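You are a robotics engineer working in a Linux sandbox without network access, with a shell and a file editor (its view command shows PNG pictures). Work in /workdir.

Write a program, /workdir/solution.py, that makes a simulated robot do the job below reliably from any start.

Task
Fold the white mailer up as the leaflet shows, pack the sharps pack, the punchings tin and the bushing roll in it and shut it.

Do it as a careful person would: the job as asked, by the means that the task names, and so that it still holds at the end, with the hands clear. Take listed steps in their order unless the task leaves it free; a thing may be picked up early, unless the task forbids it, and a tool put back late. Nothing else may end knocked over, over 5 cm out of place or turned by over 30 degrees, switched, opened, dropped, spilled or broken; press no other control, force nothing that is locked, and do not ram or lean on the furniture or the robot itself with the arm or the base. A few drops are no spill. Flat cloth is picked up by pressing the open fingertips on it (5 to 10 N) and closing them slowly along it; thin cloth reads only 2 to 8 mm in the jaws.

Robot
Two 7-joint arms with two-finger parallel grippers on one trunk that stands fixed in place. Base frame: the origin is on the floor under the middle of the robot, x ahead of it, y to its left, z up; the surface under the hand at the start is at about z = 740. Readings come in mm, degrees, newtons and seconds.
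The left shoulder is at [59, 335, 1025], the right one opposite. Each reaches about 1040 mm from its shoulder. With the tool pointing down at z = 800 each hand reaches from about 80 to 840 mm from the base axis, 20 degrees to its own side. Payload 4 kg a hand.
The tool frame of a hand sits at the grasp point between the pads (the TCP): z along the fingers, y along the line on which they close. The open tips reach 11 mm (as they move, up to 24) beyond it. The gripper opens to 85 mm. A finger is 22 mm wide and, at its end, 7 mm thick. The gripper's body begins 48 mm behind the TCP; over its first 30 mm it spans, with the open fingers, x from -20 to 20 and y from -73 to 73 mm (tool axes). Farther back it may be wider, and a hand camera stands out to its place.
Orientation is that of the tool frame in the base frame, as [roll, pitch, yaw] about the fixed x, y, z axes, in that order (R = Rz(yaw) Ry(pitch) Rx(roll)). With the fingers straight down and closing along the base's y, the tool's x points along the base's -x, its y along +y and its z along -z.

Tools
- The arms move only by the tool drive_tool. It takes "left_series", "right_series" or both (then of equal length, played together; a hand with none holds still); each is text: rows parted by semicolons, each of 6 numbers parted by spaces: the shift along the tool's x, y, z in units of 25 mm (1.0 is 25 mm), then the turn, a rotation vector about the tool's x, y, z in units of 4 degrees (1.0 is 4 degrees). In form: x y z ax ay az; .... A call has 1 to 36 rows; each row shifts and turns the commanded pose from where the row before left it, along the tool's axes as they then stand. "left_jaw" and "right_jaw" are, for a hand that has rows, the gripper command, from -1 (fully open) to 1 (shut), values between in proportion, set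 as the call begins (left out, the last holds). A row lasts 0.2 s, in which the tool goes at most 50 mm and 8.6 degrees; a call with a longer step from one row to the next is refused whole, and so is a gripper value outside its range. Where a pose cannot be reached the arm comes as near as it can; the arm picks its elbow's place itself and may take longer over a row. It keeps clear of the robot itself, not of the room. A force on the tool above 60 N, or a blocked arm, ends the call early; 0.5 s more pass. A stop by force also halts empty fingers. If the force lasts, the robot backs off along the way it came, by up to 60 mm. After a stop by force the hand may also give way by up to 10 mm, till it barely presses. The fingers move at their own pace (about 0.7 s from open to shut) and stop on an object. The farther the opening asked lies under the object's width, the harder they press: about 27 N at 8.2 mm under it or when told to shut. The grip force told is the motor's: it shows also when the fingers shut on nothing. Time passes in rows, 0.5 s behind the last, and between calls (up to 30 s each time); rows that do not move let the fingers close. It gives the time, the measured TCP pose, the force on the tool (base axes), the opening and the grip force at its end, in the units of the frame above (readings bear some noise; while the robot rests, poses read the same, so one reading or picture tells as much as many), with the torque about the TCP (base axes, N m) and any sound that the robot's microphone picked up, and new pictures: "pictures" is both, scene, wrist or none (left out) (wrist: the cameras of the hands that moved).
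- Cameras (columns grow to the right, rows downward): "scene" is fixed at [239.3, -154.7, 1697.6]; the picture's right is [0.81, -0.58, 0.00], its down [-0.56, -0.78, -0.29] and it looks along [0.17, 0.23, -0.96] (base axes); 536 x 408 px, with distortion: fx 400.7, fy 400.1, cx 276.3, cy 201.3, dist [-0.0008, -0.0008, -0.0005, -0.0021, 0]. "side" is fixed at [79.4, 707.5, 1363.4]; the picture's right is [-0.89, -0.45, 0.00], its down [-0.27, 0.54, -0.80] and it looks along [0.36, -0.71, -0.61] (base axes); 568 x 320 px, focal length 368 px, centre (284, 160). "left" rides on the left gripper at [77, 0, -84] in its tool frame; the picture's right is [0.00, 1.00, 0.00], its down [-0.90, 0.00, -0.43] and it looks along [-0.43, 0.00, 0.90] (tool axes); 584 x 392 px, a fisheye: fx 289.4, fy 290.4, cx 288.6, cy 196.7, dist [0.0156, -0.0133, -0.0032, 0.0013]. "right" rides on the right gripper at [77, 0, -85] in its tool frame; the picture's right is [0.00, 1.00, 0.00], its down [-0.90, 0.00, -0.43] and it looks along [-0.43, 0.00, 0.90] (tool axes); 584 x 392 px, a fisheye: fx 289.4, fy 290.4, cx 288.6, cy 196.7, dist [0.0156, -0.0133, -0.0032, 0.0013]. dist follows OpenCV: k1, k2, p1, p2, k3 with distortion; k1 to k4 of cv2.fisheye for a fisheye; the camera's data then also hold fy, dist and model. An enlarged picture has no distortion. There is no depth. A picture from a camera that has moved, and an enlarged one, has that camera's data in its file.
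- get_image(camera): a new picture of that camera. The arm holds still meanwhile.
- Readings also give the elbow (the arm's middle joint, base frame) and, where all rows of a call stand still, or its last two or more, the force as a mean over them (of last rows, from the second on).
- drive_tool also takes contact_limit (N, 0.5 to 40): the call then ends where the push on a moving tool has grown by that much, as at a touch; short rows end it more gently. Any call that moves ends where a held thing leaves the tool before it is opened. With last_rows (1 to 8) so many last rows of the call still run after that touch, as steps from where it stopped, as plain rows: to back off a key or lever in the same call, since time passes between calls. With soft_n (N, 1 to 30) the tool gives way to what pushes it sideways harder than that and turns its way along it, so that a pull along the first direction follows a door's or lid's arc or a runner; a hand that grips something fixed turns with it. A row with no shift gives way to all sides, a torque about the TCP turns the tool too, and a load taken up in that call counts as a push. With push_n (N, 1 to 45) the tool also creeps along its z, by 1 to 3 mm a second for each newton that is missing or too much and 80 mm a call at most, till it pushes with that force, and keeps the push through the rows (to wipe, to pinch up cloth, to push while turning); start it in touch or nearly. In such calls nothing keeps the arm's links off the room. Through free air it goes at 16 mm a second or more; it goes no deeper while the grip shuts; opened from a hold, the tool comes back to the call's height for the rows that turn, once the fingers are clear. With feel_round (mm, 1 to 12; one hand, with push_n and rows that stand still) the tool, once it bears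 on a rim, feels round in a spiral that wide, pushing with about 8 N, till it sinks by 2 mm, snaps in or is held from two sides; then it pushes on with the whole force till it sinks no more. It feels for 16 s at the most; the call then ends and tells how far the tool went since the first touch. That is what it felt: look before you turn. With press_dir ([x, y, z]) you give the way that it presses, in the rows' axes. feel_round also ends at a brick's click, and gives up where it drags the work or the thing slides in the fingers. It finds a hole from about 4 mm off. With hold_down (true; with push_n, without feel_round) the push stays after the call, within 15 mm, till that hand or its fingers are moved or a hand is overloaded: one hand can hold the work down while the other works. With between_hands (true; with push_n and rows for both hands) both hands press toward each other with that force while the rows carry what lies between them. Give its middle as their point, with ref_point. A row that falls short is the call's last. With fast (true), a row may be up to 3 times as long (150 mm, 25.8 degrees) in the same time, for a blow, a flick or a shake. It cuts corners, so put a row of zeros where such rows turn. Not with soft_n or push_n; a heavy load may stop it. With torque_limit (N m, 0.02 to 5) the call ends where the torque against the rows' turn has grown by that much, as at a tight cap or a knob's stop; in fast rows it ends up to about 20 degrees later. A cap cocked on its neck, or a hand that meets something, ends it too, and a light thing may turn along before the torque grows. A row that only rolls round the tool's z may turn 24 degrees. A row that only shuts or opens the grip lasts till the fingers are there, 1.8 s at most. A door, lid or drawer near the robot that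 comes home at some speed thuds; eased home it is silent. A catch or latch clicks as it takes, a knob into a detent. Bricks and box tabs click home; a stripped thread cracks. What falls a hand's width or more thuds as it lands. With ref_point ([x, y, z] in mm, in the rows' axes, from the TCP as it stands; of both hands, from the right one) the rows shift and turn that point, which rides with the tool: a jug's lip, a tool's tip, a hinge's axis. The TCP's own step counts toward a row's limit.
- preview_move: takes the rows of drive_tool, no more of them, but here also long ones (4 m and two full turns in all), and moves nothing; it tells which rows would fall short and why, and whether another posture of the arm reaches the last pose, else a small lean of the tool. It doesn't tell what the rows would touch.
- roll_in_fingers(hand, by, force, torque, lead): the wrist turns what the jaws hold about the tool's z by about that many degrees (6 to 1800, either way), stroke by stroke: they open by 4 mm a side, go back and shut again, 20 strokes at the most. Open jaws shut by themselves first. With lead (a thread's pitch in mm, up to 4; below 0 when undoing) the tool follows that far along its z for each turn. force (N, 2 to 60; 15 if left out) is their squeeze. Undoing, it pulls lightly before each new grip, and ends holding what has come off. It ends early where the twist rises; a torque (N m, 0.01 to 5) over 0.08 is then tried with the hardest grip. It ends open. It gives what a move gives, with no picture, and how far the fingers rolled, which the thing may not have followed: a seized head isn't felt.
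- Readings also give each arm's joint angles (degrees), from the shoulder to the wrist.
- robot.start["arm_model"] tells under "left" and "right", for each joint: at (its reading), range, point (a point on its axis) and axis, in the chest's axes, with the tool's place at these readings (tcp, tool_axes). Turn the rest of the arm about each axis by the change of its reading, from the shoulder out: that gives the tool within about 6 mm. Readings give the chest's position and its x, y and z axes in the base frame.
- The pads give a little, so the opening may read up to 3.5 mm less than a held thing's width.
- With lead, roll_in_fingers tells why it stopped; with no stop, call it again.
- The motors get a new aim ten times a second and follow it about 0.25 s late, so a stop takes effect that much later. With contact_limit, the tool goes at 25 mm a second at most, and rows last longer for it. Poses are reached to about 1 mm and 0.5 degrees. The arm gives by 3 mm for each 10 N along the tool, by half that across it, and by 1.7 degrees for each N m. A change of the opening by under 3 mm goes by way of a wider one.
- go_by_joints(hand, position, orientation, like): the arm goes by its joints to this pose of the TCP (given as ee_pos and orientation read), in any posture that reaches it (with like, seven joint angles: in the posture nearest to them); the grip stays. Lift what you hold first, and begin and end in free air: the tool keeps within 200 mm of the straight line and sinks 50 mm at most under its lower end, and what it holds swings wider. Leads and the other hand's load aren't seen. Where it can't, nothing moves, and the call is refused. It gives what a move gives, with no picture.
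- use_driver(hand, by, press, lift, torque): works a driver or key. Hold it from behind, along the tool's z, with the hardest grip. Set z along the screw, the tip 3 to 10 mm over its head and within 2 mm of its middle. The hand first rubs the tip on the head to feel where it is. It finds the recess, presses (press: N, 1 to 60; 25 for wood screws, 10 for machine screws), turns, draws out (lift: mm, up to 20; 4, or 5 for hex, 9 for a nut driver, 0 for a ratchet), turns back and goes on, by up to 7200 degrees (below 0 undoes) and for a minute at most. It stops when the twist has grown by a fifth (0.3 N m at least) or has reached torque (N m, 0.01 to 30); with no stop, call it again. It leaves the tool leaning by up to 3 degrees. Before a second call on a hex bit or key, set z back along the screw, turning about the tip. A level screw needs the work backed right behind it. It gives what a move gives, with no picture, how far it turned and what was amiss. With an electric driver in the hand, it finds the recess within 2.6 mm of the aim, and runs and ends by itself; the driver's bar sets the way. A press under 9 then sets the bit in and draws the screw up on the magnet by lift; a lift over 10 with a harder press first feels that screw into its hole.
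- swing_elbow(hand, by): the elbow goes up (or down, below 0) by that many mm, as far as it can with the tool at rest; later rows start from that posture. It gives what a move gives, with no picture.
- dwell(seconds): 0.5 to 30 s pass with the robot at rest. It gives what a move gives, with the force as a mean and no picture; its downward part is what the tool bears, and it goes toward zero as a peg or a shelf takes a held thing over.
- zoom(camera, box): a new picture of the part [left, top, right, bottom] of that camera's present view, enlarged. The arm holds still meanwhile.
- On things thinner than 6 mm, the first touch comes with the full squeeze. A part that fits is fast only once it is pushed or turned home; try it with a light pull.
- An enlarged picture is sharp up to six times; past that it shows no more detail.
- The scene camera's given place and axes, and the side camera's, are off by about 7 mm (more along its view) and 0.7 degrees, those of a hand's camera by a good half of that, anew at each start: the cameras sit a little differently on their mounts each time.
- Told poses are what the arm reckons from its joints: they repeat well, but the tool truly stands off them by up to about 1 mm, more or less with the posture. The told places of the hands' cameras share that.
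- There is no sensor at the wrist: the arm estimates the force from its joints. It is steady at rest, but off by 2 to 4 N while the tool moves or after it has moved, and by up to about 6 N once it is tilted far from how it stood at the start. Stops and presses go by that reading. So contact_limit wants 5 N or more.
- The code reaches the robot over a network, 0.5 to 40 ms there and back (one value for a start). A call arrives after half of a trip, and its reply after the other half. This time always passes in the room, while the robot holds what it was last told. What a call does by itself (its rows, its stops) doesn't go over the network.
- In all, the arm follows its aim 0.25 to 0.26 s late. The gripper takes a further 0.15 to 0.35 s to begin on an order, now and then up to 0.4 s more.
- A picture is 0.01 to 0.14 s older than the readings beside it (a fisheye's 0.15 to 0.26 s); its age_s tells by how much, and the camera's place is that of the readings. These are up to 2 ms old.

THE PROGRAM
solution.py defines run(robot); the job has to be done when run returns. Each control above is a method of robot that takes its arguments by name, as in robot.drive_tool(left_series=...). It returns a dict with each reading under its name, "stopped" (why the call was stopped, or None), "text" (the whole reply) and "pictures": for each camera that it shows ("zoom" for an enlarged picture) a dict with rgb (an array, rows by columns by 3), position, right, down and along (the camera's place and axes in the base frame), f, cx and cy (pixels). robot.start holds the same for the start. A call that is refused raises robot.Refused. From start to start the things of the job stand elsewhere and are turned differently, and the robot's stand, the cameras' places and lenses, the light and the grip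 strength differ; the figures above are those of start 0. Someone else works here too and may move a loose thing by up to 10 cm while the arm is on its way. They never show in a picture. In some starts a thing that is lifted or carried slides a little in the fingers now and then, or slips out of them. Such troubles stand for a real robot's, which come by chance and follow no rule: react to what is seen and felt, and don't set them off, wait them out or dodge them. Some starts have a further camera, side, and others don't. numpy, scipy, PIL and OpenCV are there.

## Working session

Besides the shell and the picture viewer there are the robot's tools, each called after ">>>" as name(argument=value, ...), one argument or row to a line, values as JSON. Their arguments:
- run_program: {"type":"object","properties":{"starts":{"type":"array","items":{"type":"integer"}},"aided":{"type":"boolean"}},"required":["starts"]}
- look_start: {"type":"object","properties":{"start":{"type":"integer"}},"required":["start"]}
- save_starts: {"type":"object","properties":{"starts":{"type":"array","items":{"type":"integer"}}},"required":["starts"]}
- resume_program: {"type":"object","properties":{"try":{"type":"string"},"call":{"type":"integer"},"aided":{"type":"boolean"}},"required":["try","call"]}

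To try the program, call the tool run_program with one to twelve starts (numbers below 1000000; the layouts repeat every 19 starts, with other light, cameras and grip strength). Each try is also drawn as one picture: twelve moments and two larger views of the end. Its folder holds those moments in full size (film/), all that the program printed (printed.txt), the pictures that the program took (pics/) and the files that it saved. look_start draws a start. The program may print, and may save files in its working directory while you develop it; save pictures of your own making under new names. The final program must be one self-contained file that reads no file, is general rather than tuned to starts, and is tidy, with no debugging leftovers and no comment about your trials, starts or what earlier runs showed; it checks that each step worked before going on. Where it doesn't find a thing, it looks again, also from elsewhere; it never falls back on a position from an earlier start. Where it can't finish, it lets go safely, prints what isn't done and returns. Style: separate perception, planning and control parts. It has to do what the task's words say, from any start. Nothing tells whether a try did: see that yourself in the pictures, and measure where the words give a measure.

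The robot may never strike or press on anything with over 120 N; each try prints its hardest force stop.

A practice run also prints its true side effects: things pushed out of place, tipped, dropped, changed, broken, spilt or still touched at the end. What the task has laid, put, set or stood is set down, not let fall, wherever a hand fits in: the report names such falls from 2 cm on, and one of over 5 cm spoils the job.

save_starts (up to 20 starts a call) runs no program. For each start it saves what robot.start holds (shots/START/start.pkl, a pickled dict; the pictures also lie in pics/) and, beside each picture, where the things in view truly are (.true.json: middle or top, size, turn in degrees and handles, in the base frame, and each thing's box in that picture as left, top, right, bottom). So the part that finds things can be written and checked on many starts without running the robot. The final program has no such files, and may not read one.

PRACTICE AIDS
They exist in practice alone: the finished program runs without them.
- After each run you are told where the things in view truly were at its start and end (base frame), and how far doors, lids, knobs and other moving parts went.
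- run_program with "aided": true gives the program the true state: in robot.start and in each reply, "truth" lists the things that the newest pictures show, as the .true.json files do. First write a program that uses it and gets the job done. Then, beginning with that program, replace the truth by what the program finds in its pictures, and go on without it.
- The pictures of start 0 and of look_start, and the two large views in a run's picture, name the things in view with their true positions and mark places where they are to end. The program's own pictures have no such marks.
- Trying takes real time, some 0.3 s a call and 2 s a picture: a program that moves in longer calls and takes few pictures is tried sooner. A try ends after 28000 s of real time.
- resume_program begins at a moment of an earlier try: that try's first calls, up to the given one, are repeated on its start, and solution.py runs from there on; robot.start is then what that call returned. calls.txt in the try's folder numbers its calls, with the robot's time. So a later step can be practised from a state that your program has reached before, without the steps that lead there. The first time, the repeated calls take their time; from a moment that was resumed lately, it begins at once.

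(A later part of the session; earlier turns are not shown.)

```bash
cd /workdir && wc -l src/*.py && cat dev/build.py
```

```text
  214 src/a_geometry.py
  376 src/b_perception.py
  499 src/c_planning.py
  151 src/d_control.py
  480 src/e_job.py
 1720 total
# usage: build.py final | [fix=1] [to=N] [from=RUN:STEP] [tries=N]
import sys,glob,pickle
src='\n\n\n'.join(open(f).read().strip() for f in sorted(glob.glob('/workdir/src/*.py')))+'\n'
if sys.argv[1:]!=['final']:
    o=dict(a.split('=') for a in sys.argv[1:]); o={k:int(v) if v.isdigit() else v for k,v in o.items()}
    if 'from' in o:
        d,st=o['from'].split(':'); o['from']=fn=glob.glob(f'/workdir/runs/{d}*/s{st}.pkl')[0]; print('resume',fn.split('/')[3],'call',dict(pickle.load(open(fn,'rb'))[1])['n'])
    src+=open('/workdir/dev/wrap.py').read()+f'OPT={o!r}\n'
    if 'tries' in o: src+=f'Job.ATTEMPTS={o["tries"]}\n'
    if 'patch' in o: src+=open('/workdir/dev/'+o['patch']).read()
open('/workdir/solution.py','w').write(src)
```

```bash
cd /workdir && cat src/a_geometry.py src/b_perception.py
```

```text
"""Folds the white mailer as its leaflet shows, packs the three things in it and shuts it.

Parts: geometry (the mailer's cut), perception (pictures to poses), planning (poses to paths),
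control (paths to robot calls) and the job, which takes the leaflet's steps and checks each.
Units are mm, degrees and newtons. The mailer's frame has its origin on the table under the
middle of the floor panel, X to the right, Y toward the lid and Z up.
"""
import re
from collections import namedtuple
from functools import partial
from itertools import groupby

import cv2
import numpy as np
from scipy import ndimage
from scipy.spatial.transform import Rotation

# ---------------------------------------------------------------------------------------------
# Geometry
# ---------------------------------------------------------------------------------------------

TABLE_Z = 740.0
SIDES = {"left": -1, "right": 1}
EX, EY, EZ = np.eye(3)
WRIST = 310.0                      # behind the TCP

HALF_CARD = 1.4                    # half the card's thickness; creases lie in its middle plane
FLOOR_X, FLOOR_Y = 93.2, 59.0      # half sizes of the floor
WALL, WALL_TOP, INNER_WALL = 58.0, 6.9, 54.3
EAR_X, WING_X, WING, LID, TUCK = 90.0, 82.2, 47.8, 114.7, 51.1

Panel = namedtuple("Panel", "parent hinge axis outline")
Item = namedtuple("Item", "name colour length width height")
Spot = namedtuple("Spot", "xy yaw")

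PACK = Item("sharps pack", "green", 104.0, 38.0, 17.0)
TIN = Item("punchings tin", "blue", 48.0, 48.0, 18.0)
ROLL = Item("bushing roll", "red", 44.0, 44.0, 16.0)
ITEMS = (PACK, TIN, ROLL)


def vec(*values):
    return np.array(values, float)


def cos(angle):
    return np.cos(np.radians(angle))


def sin(angle):
    return np.sin(np.radians(angle))


def heading(azimuth):
    return vec(cos(azimuth), sin(azimuth), 0)


def azimuth_of(vector):
    return np.degrees(np.arctan2(vector[1], vector[0]))


def wrap(angle, period=360):
    return (angle + period / 2) % period - period / 2


def norm(vectors):
    return np.linalg.norm(vectors, axis=-1)


def unit(vectors):
    return vectors / np.maximum(norm(vectors), 1e-9)[..., None]


def dot(a, b):
    return np.sum(a * b, axis=-1)


def turn(rotvec):
    return Rotation.from_rotvec(np.radians(rotvec)).as_matrix()


def rotvec_of(matrix):
    return np.degrees(Rotation.from_matrix(matrix).as_rotvec())


def other(side):
    return "left" if side == "right" else "right"


def shoulder(side):
    return vec(59, -335 * SIDES[side], 1025)


def tip_depth(opening):
    """How far the fingertips reach beyond the TCP at this opening."""
    return np.sqrt(57.5 ** 2 - (opening / 2 - 5.7) ** 2) - 33.2


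def cut_panels():
    """The panels of the flat blank, parents first. Outlines are convex and run anticlockwise."""
    panels = {}

    def add(name, parent, hinge, axis, points):
        outline = cv2.convexHull(np.float32(points))[:, 0].astype(float)
        panels[name] = Panel(parent, vec(*hinge, HALF_CARD), axis, outline)

    def about_y(half):
        return half + [(-x, y) for x, y in half]

    add("floor", None, (0, 0), EX, about_y([(FLOOR_X, -FLOOR_Y), (FLOOR_X, FLOOR_Y)]))
    add("front wall", "floor", (0, -FLOOR_Y), -EX, about_y([(EAR_X, -116.8), (EAR_X, -FLOOR_Y)]))
    add("back wall", "floor", (0, FLOOR_Y), EX, about_y([(EAR_X, FLOOR_Y), (EAR_X, 117)]))
    add("lid", "back wall", (0, 117), EX, about_y([(WING_X, 117), (WING_X, 231.7)]))
    add("tuck flap", "lid", (0, 231.7), EX,
        about_y([(77, 231.7), (77, 261), (75.3, 269.3), (70.6, 276.4), (63.5, 281.1), (55, 282.8)]))
    ear = [(EAR_X, 62.4), (140.3, 62.4), (144, 66), (144, 99.1), (119, 112.6), (EAR_X, 114.7)]
    wing = [(WING_X, 119.6), (89, 120.8), (97.5, 125.1), (106, 133.1), (116.5, 147.1),
            (130, 167.9), (130, 207.1), (WING_X, 224.3)]
    strips = [("outer wall", [(FLOOR_X, FLOOR_Y), (96.7, 60.4), (151.2, 60.4)]),
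              ("wall top", [(151.2, 56.1), (158.1, 56)]),
              ("inner wall", [(158.1, 56), (212.4, 52.9)])]
    for side, s in SIDES.items():
        for end, t in (("front", -1), ("back", 1)):
            add(f"{side} {end} ear", f"{end} wall", (s * EAR_X, 0), -s * EY,
                [(s * x, t * y) for x, y in ear])
        add(f"{side} lid wing", "lid", (s * WING_X, 0), -s * EY, [(s * x, y) for x, y in wing])
        parent = "floor"
        for strip, half in strips:
            add(f"{side} {strip}", parent, (s * half[0][0], 0), -s * EY,
                [(s * x, t * y) for x, y in half for t in (-1, 1)])
            parent = f"{side} {strip}"
    return panels


PANELS = cut_panels()


def depth_in(outline, points):
    """How far 2-D points lie inside a convex outline (below 0 outside it)."""
    along = unit(np.roll(outline, -1, axis=0) - outline)
    inward = np.column_stack([-along[:, 1], along[:, 0]])
    return (points @ inward.T - dot(outline, inward)).min(axis=-1)


def sample_rims(spacing=5.0):
    """For each panel: points along its outline, their outward directions, and which are creases."""
    rims = {}
    for name, panel in PANELS.items():
        points, outward = [], []
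        for a, b in zip(panel.outline, np.roll(panel.outline, -1, axis=0)):
            count = int(norm(b - a) / spacing)
            points += [vec(*(a + (b - a) * (i + 0.5) / count), HALF_CARD) for i in range(count)]
            outward += [np.cross(vec(*unit(b - a), 0), EZ)] * count
        points, outward = np.array(points), np.array(outward)
        beyond = (points + 0.5 * outward)[:, :2]
        crease = np.any([depth_in(p.outline, beyond) > 0 for p in PANELS.values()], axis=0)
        x, y = np.abs(points[:, 0]), points[:, 1]
        on_tab = (x > 212) & (np.abs(np.abs(y) - 31) < 14)
        in_notch = (y < -116) & (x < 14)
        plain = ~(on_tab | in_notch)
        rims[name] = points[plain], outward[plain], crease[plain]
    return rims


RIMS = sample_rims()


class Mailer(dict):
    """The mailer's state: "x", "y" and "yaw" of its frame, and each panel's fold angle."""

    def __missing__(self, panel):
        return 0.0

    def but(self, changes):
        return Mailer({**self, **changes})

    @property
    def origin(self):
        return vec(self["x"], self["y"], TABLE_Z)

    @property
    def axes(self):
        return turn(self["yaw"] * EZ)

    def to_base(self, points):
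        return np.asarray(points, float) @ self.axes.T + self.origin

    def to_local(self, points):
        return (np.asarray(points, float) - self.origin) @ self.axes

    def placements(self):
        """For each panel, the rotation and shift that take it from the flat cut to the base frame."""
        placed = {None: (self.axes, self.origin)}
        for name, panel in PANELS.items():
            rotation, shift = placed[panel.parent]
            folded = rotation @ turn(self[name] * panel.axis)
            placed[name] = folded, shift + (rotation - folded) @ panel.hinge
        del placed[None]
        return placed

    def outlines(self):
        return [np.insert(PANELS[name].outline, 2, HALF_CARD, axis=1) @ rotation.T + shift
                for name, (rotation, shift) in self.placements().items()]


def item_distance(item, spot, points):
    """Distance of 2-D points from an item's footprint (below 0 inside it)."""
    local = (points - spot.xy) @ turn(spot.yaw * EZ)[:2, :2]
    if item.length == item.width:
        return norm(local) - item.width / 2
    excess = np.abs(local) - vec(item.length, item.width) / 2
    return norm(np.maximum(excess, 0)) + np.minimum(excess.max(axis=-1), 0)


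# ---------------------------------------------------------------------------------------------
# Perception
# ---------------------------------------------------------------------------------------------

Desk = namedtuple("Desk", "near far right left leaflet_end")
Edges = namedtuple("Edges", "panel local point tangent card_side crease shaded")

WORKSPACE = ((50, 950), (-500, 650))
CAMERAS = {"scene": (0.7, 8.0), "left": (0.3, 4.0), "right": (0.3, 4.0)}   # likely errors


class Fit(namedtuple("Fit", "mailer support count")):
    """A fitted mailer, with the share and the number of its expected edges that the pictures show."""

    @property
    def merit(self):
        return self.count * (1.7 - 0.7 / max(self.support, 0.01))

    @property
    def sound(self):
        return self.support > 0.4 and self.count > 30


def grid(x_range, y_range, step):
    """Points over the table; rows run along the base's y, columns along its x."""
    return np.stack(np.meshgrid(np.arange(*x_range, step), np.arange(*y_range, step)), axis=-1)


def ramp(values, zero, one):
    return np.clip((values - zero) / (one - zero), 0, 1)


def correlate(image, template):
    return cv2.filter2D(np.float32(image), -1, np.float32(template), borderType=cv2.BORDER_CONSTANT)


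def robot_capsules(reading):
    """The arms and grippers as (end, end, radius), to tell what they hide from a camera."""
    capsules = []
    for hand in SIDES:
        axes = Rotation.from_euler("xyz", reading[f"{hand}_orientation"], degrees=True).as_matrix()
        tcp, elbow = vec(*reading[f"{hand}_ee_pos"]), vec(*reading[f"{hand}_elbow"])
        half, tip = reading[f"{hand}_width"] / 2, tip_depth(reading[f"{hand}_width"])
        parts = [((0, 0, -85), (0, 0, -160), 40), ((0, 0, -170), (0, 0, -WRIST), 55),
                 ((55, -30, -150), (55, 30, -150), 28), ((79, 0, -105), (79, 0, -112), 17)]
        for f in (-1, 1):
            joint = (0, f * (half + 17), tip - 52)
            parts += [((0, f * (half + 4), tip - 8), joint, 17), (joint, (0, f * 52, -70), 18)]
        capsules += [(tcp + axes @ a, tcp + axes @ b, radius) for a, b, radius in parts]
        capsules += [(tcp - WRIST * axes[:, 2], elbow, 55), (elbow, shoulder(hand), 60)]
    return capsules


def tones_of(rgb):
    """Redness, yellowness and brightness, as logarithms: light and colour cast only shift them."""
    red, green, blue = np.log(np.float32(rgb) + 6).transpose(2, 0, 1)
    return np.dstack([red - green, green - blue, green])


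def table_tone(rgb):
    """The tone of the brown desk in a picture that shows much of it."""
    tones = tones_of(rgb).reshape(-1, 3)
    brown = tones[np.all((tones > (0.07, 0.14, 4.4)) & (tones < (0.48, 0.50, 5.55)), axis=1)]
    if len(brown) < 500:
        return vec(0.19, 0.28, 4.9)
    warmth = brown[:, 0] + brown[:, 1]
    return np.median(brown[warmth > np.percentile(warmth, 75) - 0.15], axis=0)


class View:
    """A picture with its camera. `mount` is the camera's error: a small turn and a shift."""

    def __init__(self, camera, picture, mount, table, reading):
        self.camera, self.mount = camera, mount
        self.lens = {key: value for key, value in picture.items() if key != "rgb"}
        self.capsules = robot_capsules(reading)
        self.tones = np.float32(tones_of(picture["rgb"]) - table)

    def placement(self):
        axes = np.array([self.lens[key] for key in ("right", "down", "along")]).T
        return self.lens["position"] + axes @ self.mount[3:], axes @ turn(self.mount[:3])

    def project(self, points):
        centre, axes = self.placement()
        x, y, z = np.moveaxis((points - centre) @ axes, -1, 0)
        dist = self.lens.get("dist")
        if self.lens.get("model") == "fisheye":
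            off_axis = np.hypot(x, y) + 1e-9
            angle = np.minimum(np.arctan2(off_axis, z), 1.5)
            scale = angle * np.polyval([*dist[::-1], 1], angle ** 2) / off_axis
            x, y = x * scale, y * scale
        else:
            x, y = (np.clip(v / np.maximum(z, 1), -1.2, 1.2) for v in (x, y))
            if dist is not None:
                k1, k2, p1, p2, k3 = dist
                r2 = x * x + y * y
                radial = np.polyval([k3, k2, k1, 1], r2)
                x, y = (x * radial + 2 * p1 * x * y + p2 * (r2 + 2 * x * x),
                        y * radial + p1 * (r2 + 2 * y * y) + 2 * p2 * x * y)
        focal = self.lens["f"], self.lens.get("fy", self.lens["f"])
        return np.stack([x, y], axis=-1) * focal + (self.lens["cx"], self.lens["cy"])

    def sees(self, points):
        """Which points lie in the picture and not behind the robot."""
        pixels = self.project(points)
        seen = np.all((pixels > 3) & (pixels < np.array(self.tones.shape[1::-1]) - 4), axis=-1)
        centre, axes = self.placement()
        rays, reach = unit(points - centre), norm(points - centre)
        if self.lens.get("model") == "fisheye":
            seen &= rays @ axes[:, 2] > cos(59)
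        for a, b, radius in self.capsules:
            start, span = a - centre, b - a
            start_along, span_along = rays @ start, rays @ span
            share = (start_along * span_along - start @ span) / (span @ span - span_along ** 2 + 1e-6)
            nearest = start + np.clip(share, 0, 1)[..., None] * span
            along = dot(nearest, rays)
            seen &= (dot(nearest, nearest) - along ** 2 > radius ** 2) | (along < 0) | (along > reach)
        return seen

    def sample(self, pixels):
        return cv2.remap(self.tones, np.float32(pixels), None, cv2.INTER_LINEAR,
                         borderMode=cv2.BORDER_REPLICATE)

    def colours(self, xy, height=0.0):
        """How much each colour class shows at a grid of points this high over the table."""
        points = np.insert(np.float64(xy), 2, TABLE_Z + height, axis=-1)
        red, yellow, bright = np.moveaxis(self.sample(self.project(points)), -1, 0)
        warm, lit = red + yellow, ramp(bright, -1.1, -0.7)
        off_table = np.maximum(np.abs(warm), np.abs(red - yellow))
        classes = {
            "seen": 1.0,
            "table": ramp(off_table, 0.22, 0.12) * lit,
            "pale": ramp(warm, -0.10, -0.22) * ramp(bright, -0.6, -0.25) * ramp(red, -0.42, -0.32),
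            "red": ramp(red, 0.3, 0.6),
            "green": ramp(red, -0.22, -0.38) * ramp(yellow, -0.40, -0.28),
            "blue": ramp(yellow + 0.15 * np.clip(bright, -1.2, 0), -0.33, -0.55) * ramp(red, 0.0, -0.15),
        }
        seen = self.sees(points)
        return {name: np.float32(share * seen) for name, share in classes.items()}


def distance_to_card(placed, centre, targets):
    """How far rays from the centre through the targets run before they meet a panel."""
    rays, nearest = unit(targets - centre), np.full(len(targets), np.inf)
    for name, (rotation, shift) in placed.items():
        start, local = (centre - shift) @ rotation, rays @ rotation
        length = (HALF_CARD - start[2]) / np.where(np.abs(local[:, 2]) < 1e-6, 1e-6, local[:, 2])
        inside = depth_in(PANELS[name].outline, start[:2] + length[:, None] * local[:, :2]) > 0
        nearest = np.where(inside & (length > 0), np.minimum(nearest, length), nearest)
    return nearest


def expected_edges(view, mailer, panels=PANELS):
    """Where this view should show white card beside the table or beside a brown cut edge."""
    centre, placed, parts = view.placement()[0], mailer.placements(), []
    for name in panels:
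        (points, outward, crease), (rotation, shift) = RIMS[name], placed[name]
        parts.append((np.full(len(points), list(PANELS).index(name)), points @ rotation.T + shift,
                      outward @ rotation.T, np.tile(rotation[:, 2], (len(points), 1)), crease))
    panel, middle, outward, normal, crease = (np.concatenate(part) for part in zip(*parts))
    to_camera = unit(centre - middle)
    roof = normal[:, 2] < -0.7                     # outside up, so brighter than the walls round it
    normal = normal * np.sign(dot(normal, to_camera))[:, None]
    tangent = np.cross(normal, outward)
    across = unit(np.cross(tangent, to_camera))    # from the panel's face over its edge

    def card_at(offset):
        return np.isfinite(distance_to_card(placed, centre, middle + offset * across))

    in_sight = view.sees(middle) & (distance_to_card(placed, centre, middle) > norm(middle - centre) - 2)
    cut_shows = ~crease & (dot(outward, to_camera) > 0.3)
    card_before, card_beyond = card_at(-4), card_at(2) | card_at(5)
    near = in_sight & card_before & (cut_shows | ~card_beyond | roof & crease)
    far = in_sight & cut_shows & card_at(4)
    near_point = middle + HALF_CARD * np.where(crease[:, None], across, normal)
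    point = np.concatenate([near_point[near], (middle - HALF_CARD * normal)[far]])
    index = np.concatenate([np.flatnonzero(near), np.flatnonzero(far)])
    rotations, shifts = (np.array(part)[panel[index]] for part in zip(*placed.values()))
    return Edges(panel[index], np.einsum("nji,nj->ni", rotations, point - shifts), point,
                 tangent[index], np.concatenate([-across[near], across[far]]),
                 crease[index], normal[index, 2] < 0.3)


def edge_contrast(view, edges, offsets):
    """How well the picture shows each edge at these offsets (mm) toward its card side."""
    pixel = view.project(edges.point)
    along = view.project(edges.point + edges.tangent) - pixel
    step = view.project(edges.point + edges.card_side) - pixel
    normal = unit(along[:, ::-1] * (1, -1))
    step = normal * dot(step, normal)[:, None]
    line = pixel[:, None] + offsets[:, None] * step[:, None]
    gap = 1.3 * unit(step)[:, None]
    jump = np.mean([view.sample(line + shift * along[:, None] + gap)
                    - view.sample(line + shift * along[:, None] - gap)
                    for shift in (-3, -1.5, 0, 1.5, 3)], axis=0)
    brighter = np.where((edges.shaded & edges.crease)[:, None], 0.3 * np.abs(jump[..., 2]), 0.5 * jump[..., 2])
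    return (1 + 0.6 * edges.shaded[:, None]) * (brighter - jump[..., 0] - jump[..., 1]), line, step


class Eyes:
    """Takes pictures and finds the mailer, the free part of the desk and the things in them."""

    def __init__(self, robot):
        self.robot = robot
        self.mounts = {camera: np.zeros(6) for camera in CAMERAS}
        self.tables = {camera: table_tone(robot.start["pictures"][camera]["rgb"]) for camera in CAMERAS}

    def look(self, reading, cameras=CAMERAS):
        return [View(camera, self.robot.get_image(camera=camera)["pictures"][camera],
                     self.mounts[camera], self.tables[camera], reading) for camera in cameras]

    def fit(self, views, mailer, freedom, reaches=(6, 4, 2.5, 2), calibrate=()):
        """Fits the mailer's edges to the views. `freedom` gives the entries of its state that may
        change, each with its likely error. So may the mounts of the cameras to `calibrate`."""
        keys = list(freedom)
        cameras = sorted({view.camera for view in views} & set(calibrate))
        sigma = np.concatenate([list(freedom.values())]
                               + [np.repeat(CAMERAS[camera], 3) for camera in cameras])
        prior = np.concatenate([[mailer[key] for key in keys], np.zeros(6 * len(cameras))])
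        values = first = np.concatenate([prior[:len(keys)]] + [self.mounts[camera] for camera in cameras])

        def adopt(trial):
            for camera, mount in zip(cameras, trial[len(keys):].reshape(-1, 6)):
                self.mounts[camera][:] = mount
            return mailer.but(dict(zip(keys, trial)))

        def misses(trial, matches):
            rotations, shifts = (np.array(part) for part in zip(*adopt(trial).placements().values()))
            return np.concatenate([
                dot(view.project(np.einsum("nij,nj->ni", rotations[e.panel], e.local)
                                 + shifts[e.panel]) - found, gauge)
                for view, e, found, gauge, _ in matches])

        for reach in reaches:
            matches = [match for view in views for match in self.match(view, adopt(values), reach)]
            if not matches:
                return Fit(mailer, 0.0, 0)
            clear = np.concatenate([match[-1] for match in matches])
            miss = misses(values, matches)
            slopes = np.column_stack([(misses(values + 0.01 * nudge, matches) - miss) / 0.01
                                      for nudge in np.eye(len(values))])
            change = np.zeros(len(values))
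            for _ in range(5):
                weight = 0.3 * clear / (1 + ((miss + slopes @ change) / (0.7 * reach)) ** 2) ** 2
                change = np.linalg.solve((slopes.T * weight) @ slopes + np.diag(sigma ** -2.0),
                                         (prior - values) / sigma ** 2 - (slopes.T * weight) @ miss)
            values = values + change
        agree = (np.abs(misses(values, matches)) < 1.5) & (clear > 0.5)
        fit = Fit(adopt(values), float(agree.mean()), int(agree.sum()))
        if not fit.sound:
            adopt(first)
        return fit

    @staticmethod
    def match(view, mailer, reach):
        """Pairs each expected edge with the clearest one within reach in the picture."""
        edges = expected_edges(view, mailer)
        if len(edges.point):
            offsets = np.arange(-reach, reach + 0.1, 0.2)
            contrast, line, step = edge_contrast(view, edges, offsets)
            rows = np.arange(len(line))
            best = np.argmax(contrast * (1 - 0.4 * (offsets / reach) ** 2), axis=1)
            gauge = unit(step) / np.hypot(0.5, 0.5 * norm(step))[:, None]
            yield view, edges, line[rows, best], gauge, ramp(contrast[rows, best], 0.06, 0.2)

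    @staticmethod
    def likeliest(views, mailer, options):
        """The mailer with that one of these sets of fold angles at which its edges show best."""
        moved = []
        for name, panel in PANELS.items():
            if name in options[0] or panel.parent in moved:
                moved.append(name)
        scores = np.zeros(len(options))
        for i, option in enumerate(options):
            for view in views:
                edges = expected_edges(view, mailer.but(option), moved)
                if len(edges.point):
                    contrast = edge_contrast(view, edges, np.linspace(-1.5, 1.5, 7))[0].max(axis=1)
                    scores[i] += np.sum(ramp(contrast, 0.05, 0.35) - 0.25)
        return mailer.but(options[np.argmax(scores)])

    def follow(self, views, mailer, loose, options=()):
        """Fits a mailer that has moved little. `loose` are the panels that may have swung a bit;
        `options` are the sets of fold angles in which the last step may have left it."""
        freedom = {"x": 5, "y": 5, "yaw": 2, **dict.fromkeys(loose, 5)}
        fit = self.fit(views, mailer, freedom)
        if options:
            rival = self.fit(views, self.likeliest(views, fit.mailer, options), freedom)
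            if rival.merit > fit.merit + 10:
                return rival
        return fit

    def locate(self, views, mailer, swing, calibrate=()):
        """Finds a mailer that may lie anywhere, turned by up to this much."""
        return self.settle(views, self.search(views, mailer, mailer["yaw"] + np.arange(-swing, swing, 4.0)), calibrate)

    def settle(self, views, rough, calibrate):
        return self.fit(views, rough, {"x": 20, "y": 20, "yaw": 5}, (16, 12, 8, 5, 3, 2, 2), calibrate)

    @staticmethod
    def search(views, mailer, yaws, step=6.0):
        """The rough place of the mailer, folded as it is, from its white shape on the table."""
        cells, patch = grid(*WORKSPACE, step), 60
        evidence = []
        for view in views:
            colours = view.colours(cells)
            evidence.append(colours["pale"] - colours["table"])
        best = -np.inf, mailer
        for yaw in yaws:
            trial, score = mailer.but({"yaw": yaw}), 0
            for view, image in zip(views, evidence):
                centre, shape = view.placement()[0], np.zeros((2 * patch + 1,) * 2, np.uint8)
                for outline in trial.outlines():
                    stretch = (centre[2] - TABLE_Z) / np.maximum(centre[2] - outline[:, 2:], 10)
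                    shadow = (centre + (outline - centre) * stretch - trial.origin)[:, :2]
                    cv2.fillConvexPoly(shape, np.int32(np.round(shadow / step + patch)), 1)
                ring = cv2.dilate(shape, np.ones((9, 9), np.uint8)) - shape
                score = score + correlate(image, shape / max(shape.sum(), 1) - ring / max(ring.sum(), 1))
            x, y = cells[np.unravel_index(np.argmax(score), score.shape)]
            if score.max() > best[0]:
                best = score.max(), trial.but({"x": x, "y": y})
        return best[1]

    @staticmethod
    def desk(views, mailer, step=5.0):
        """The bounds of the bare table round the flat blank, up to its edges and the leaflet."""
        cells = grid(*WORKSPACE, step)
        colours = [view.colours(cells) for view in views]
        bare = sum(c["table"] for c in colours) > 0.45 * np.maximum(sum(c["seen"] for c in colours), 1)
        blank = np.any([depth_in(outline[:, :2], cells) > -15 for outline in mailer.outlines()], axis=0)
        labels = ndimage.label(ndimage.binary_opening(bare | blank, iterations=2))[0]
        free = ndimage.binary_fill_holes(labels == np.bincount(labels[blank]).argmax())
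        x, y = np.where(free[..., None], cells, np.nan).transpose(2, 0, 1)
        rows, columns = free.sum(axis=1) * step > 250, free.sum(axis=0) * step > 350
        far = np.percentile(np.nanmax(x[rows], axis=1), 35)
        right = np.percentile(np.nanmin(y[:, columns], axis=0), 75)
        beside_leaflet = (np.abs(x - far - 50) < 10) & (y < mailer["y"])
        return Desk(near=np.percentile(np.nanmin(x[rows], axis=1), 60), far=far, right=right,
                    left=np.percentile(np.nanmax(y[:, columns], axis=0), 50),
                    leaflet_end=np.max(y[beside_leaflet], initial=right))

    @staticmethod
    def find(views, item, centre, span, step, floor=0.0):
        """The spot within the span round the centre where the item lies flat, and how sure that is."""
        cells = grid(*zip(centre - span, centre + span), step)
        half = step * np.ceil((item.length / 2 + 22) / step)
        patch = grid((-half, half + step / 2), (-half, half + step / 2), step)
        labelled = item is not ROLL
        colours = [view.colours(cells, floor + item.height * (0.9 if labelled else 0.6)) for view in views]
        seen = np.maximum(sum(c["seen"] for c in colours), 1)
        own, pale, table = (sum(c[name] for c in colours) / seen for name in (item.colour, "pale", "table"))
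        best = None, 0.0
        for yaw in np.arange(0, 180, 2 * step) if item.length > item.width else [0.0]:
            distance = item_distance(item, Spot(np.zeros(2), yaw), patch)

            def mean(image, low, high):
                band = ramp(distance, low - step / 2, low + step / 2) * ramp(distance, high + step / 2, high - step / 2)
                return correlate(image, band / band.sum())

            face = mean(np.maximum(0.5 * own, pale) if labelled else own, -99, -5)
            rim = np.maximum(mean(own, -3.5, 0), 0.4 * mean(table, 7, 14) ** 8) ** 0.5
            score = face * rim * (1 - mean(table, -99, 0)) * (1 - mean(own, 4 * labelled, 14)) ** 2
            if score.max() > best[1]:
                best = Spot(cells[np.unravel_index(np.argmax(score), score.shape)], yaw), float(score.max())
        return best

    def find_near(self, views, item, xy, within=25.0):
        spot, score = self.find(views, item, xy, vec(1, 1) * (item.length / 2 + within + 20), 1.0)
        return spot if score > 0.25 and norm(spot.xy - xy) < within else None

    def find_on_desk(self, views, item, desk):
        low, high = vec(desk.near - 30, desk.right), vec(desk.far + 30, desk.left + 10)
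        spot, score = self.find(views, item, (low + high) / 2, (high - low) / 2, 2.5)
        return spot if score > 0.3 else None
```

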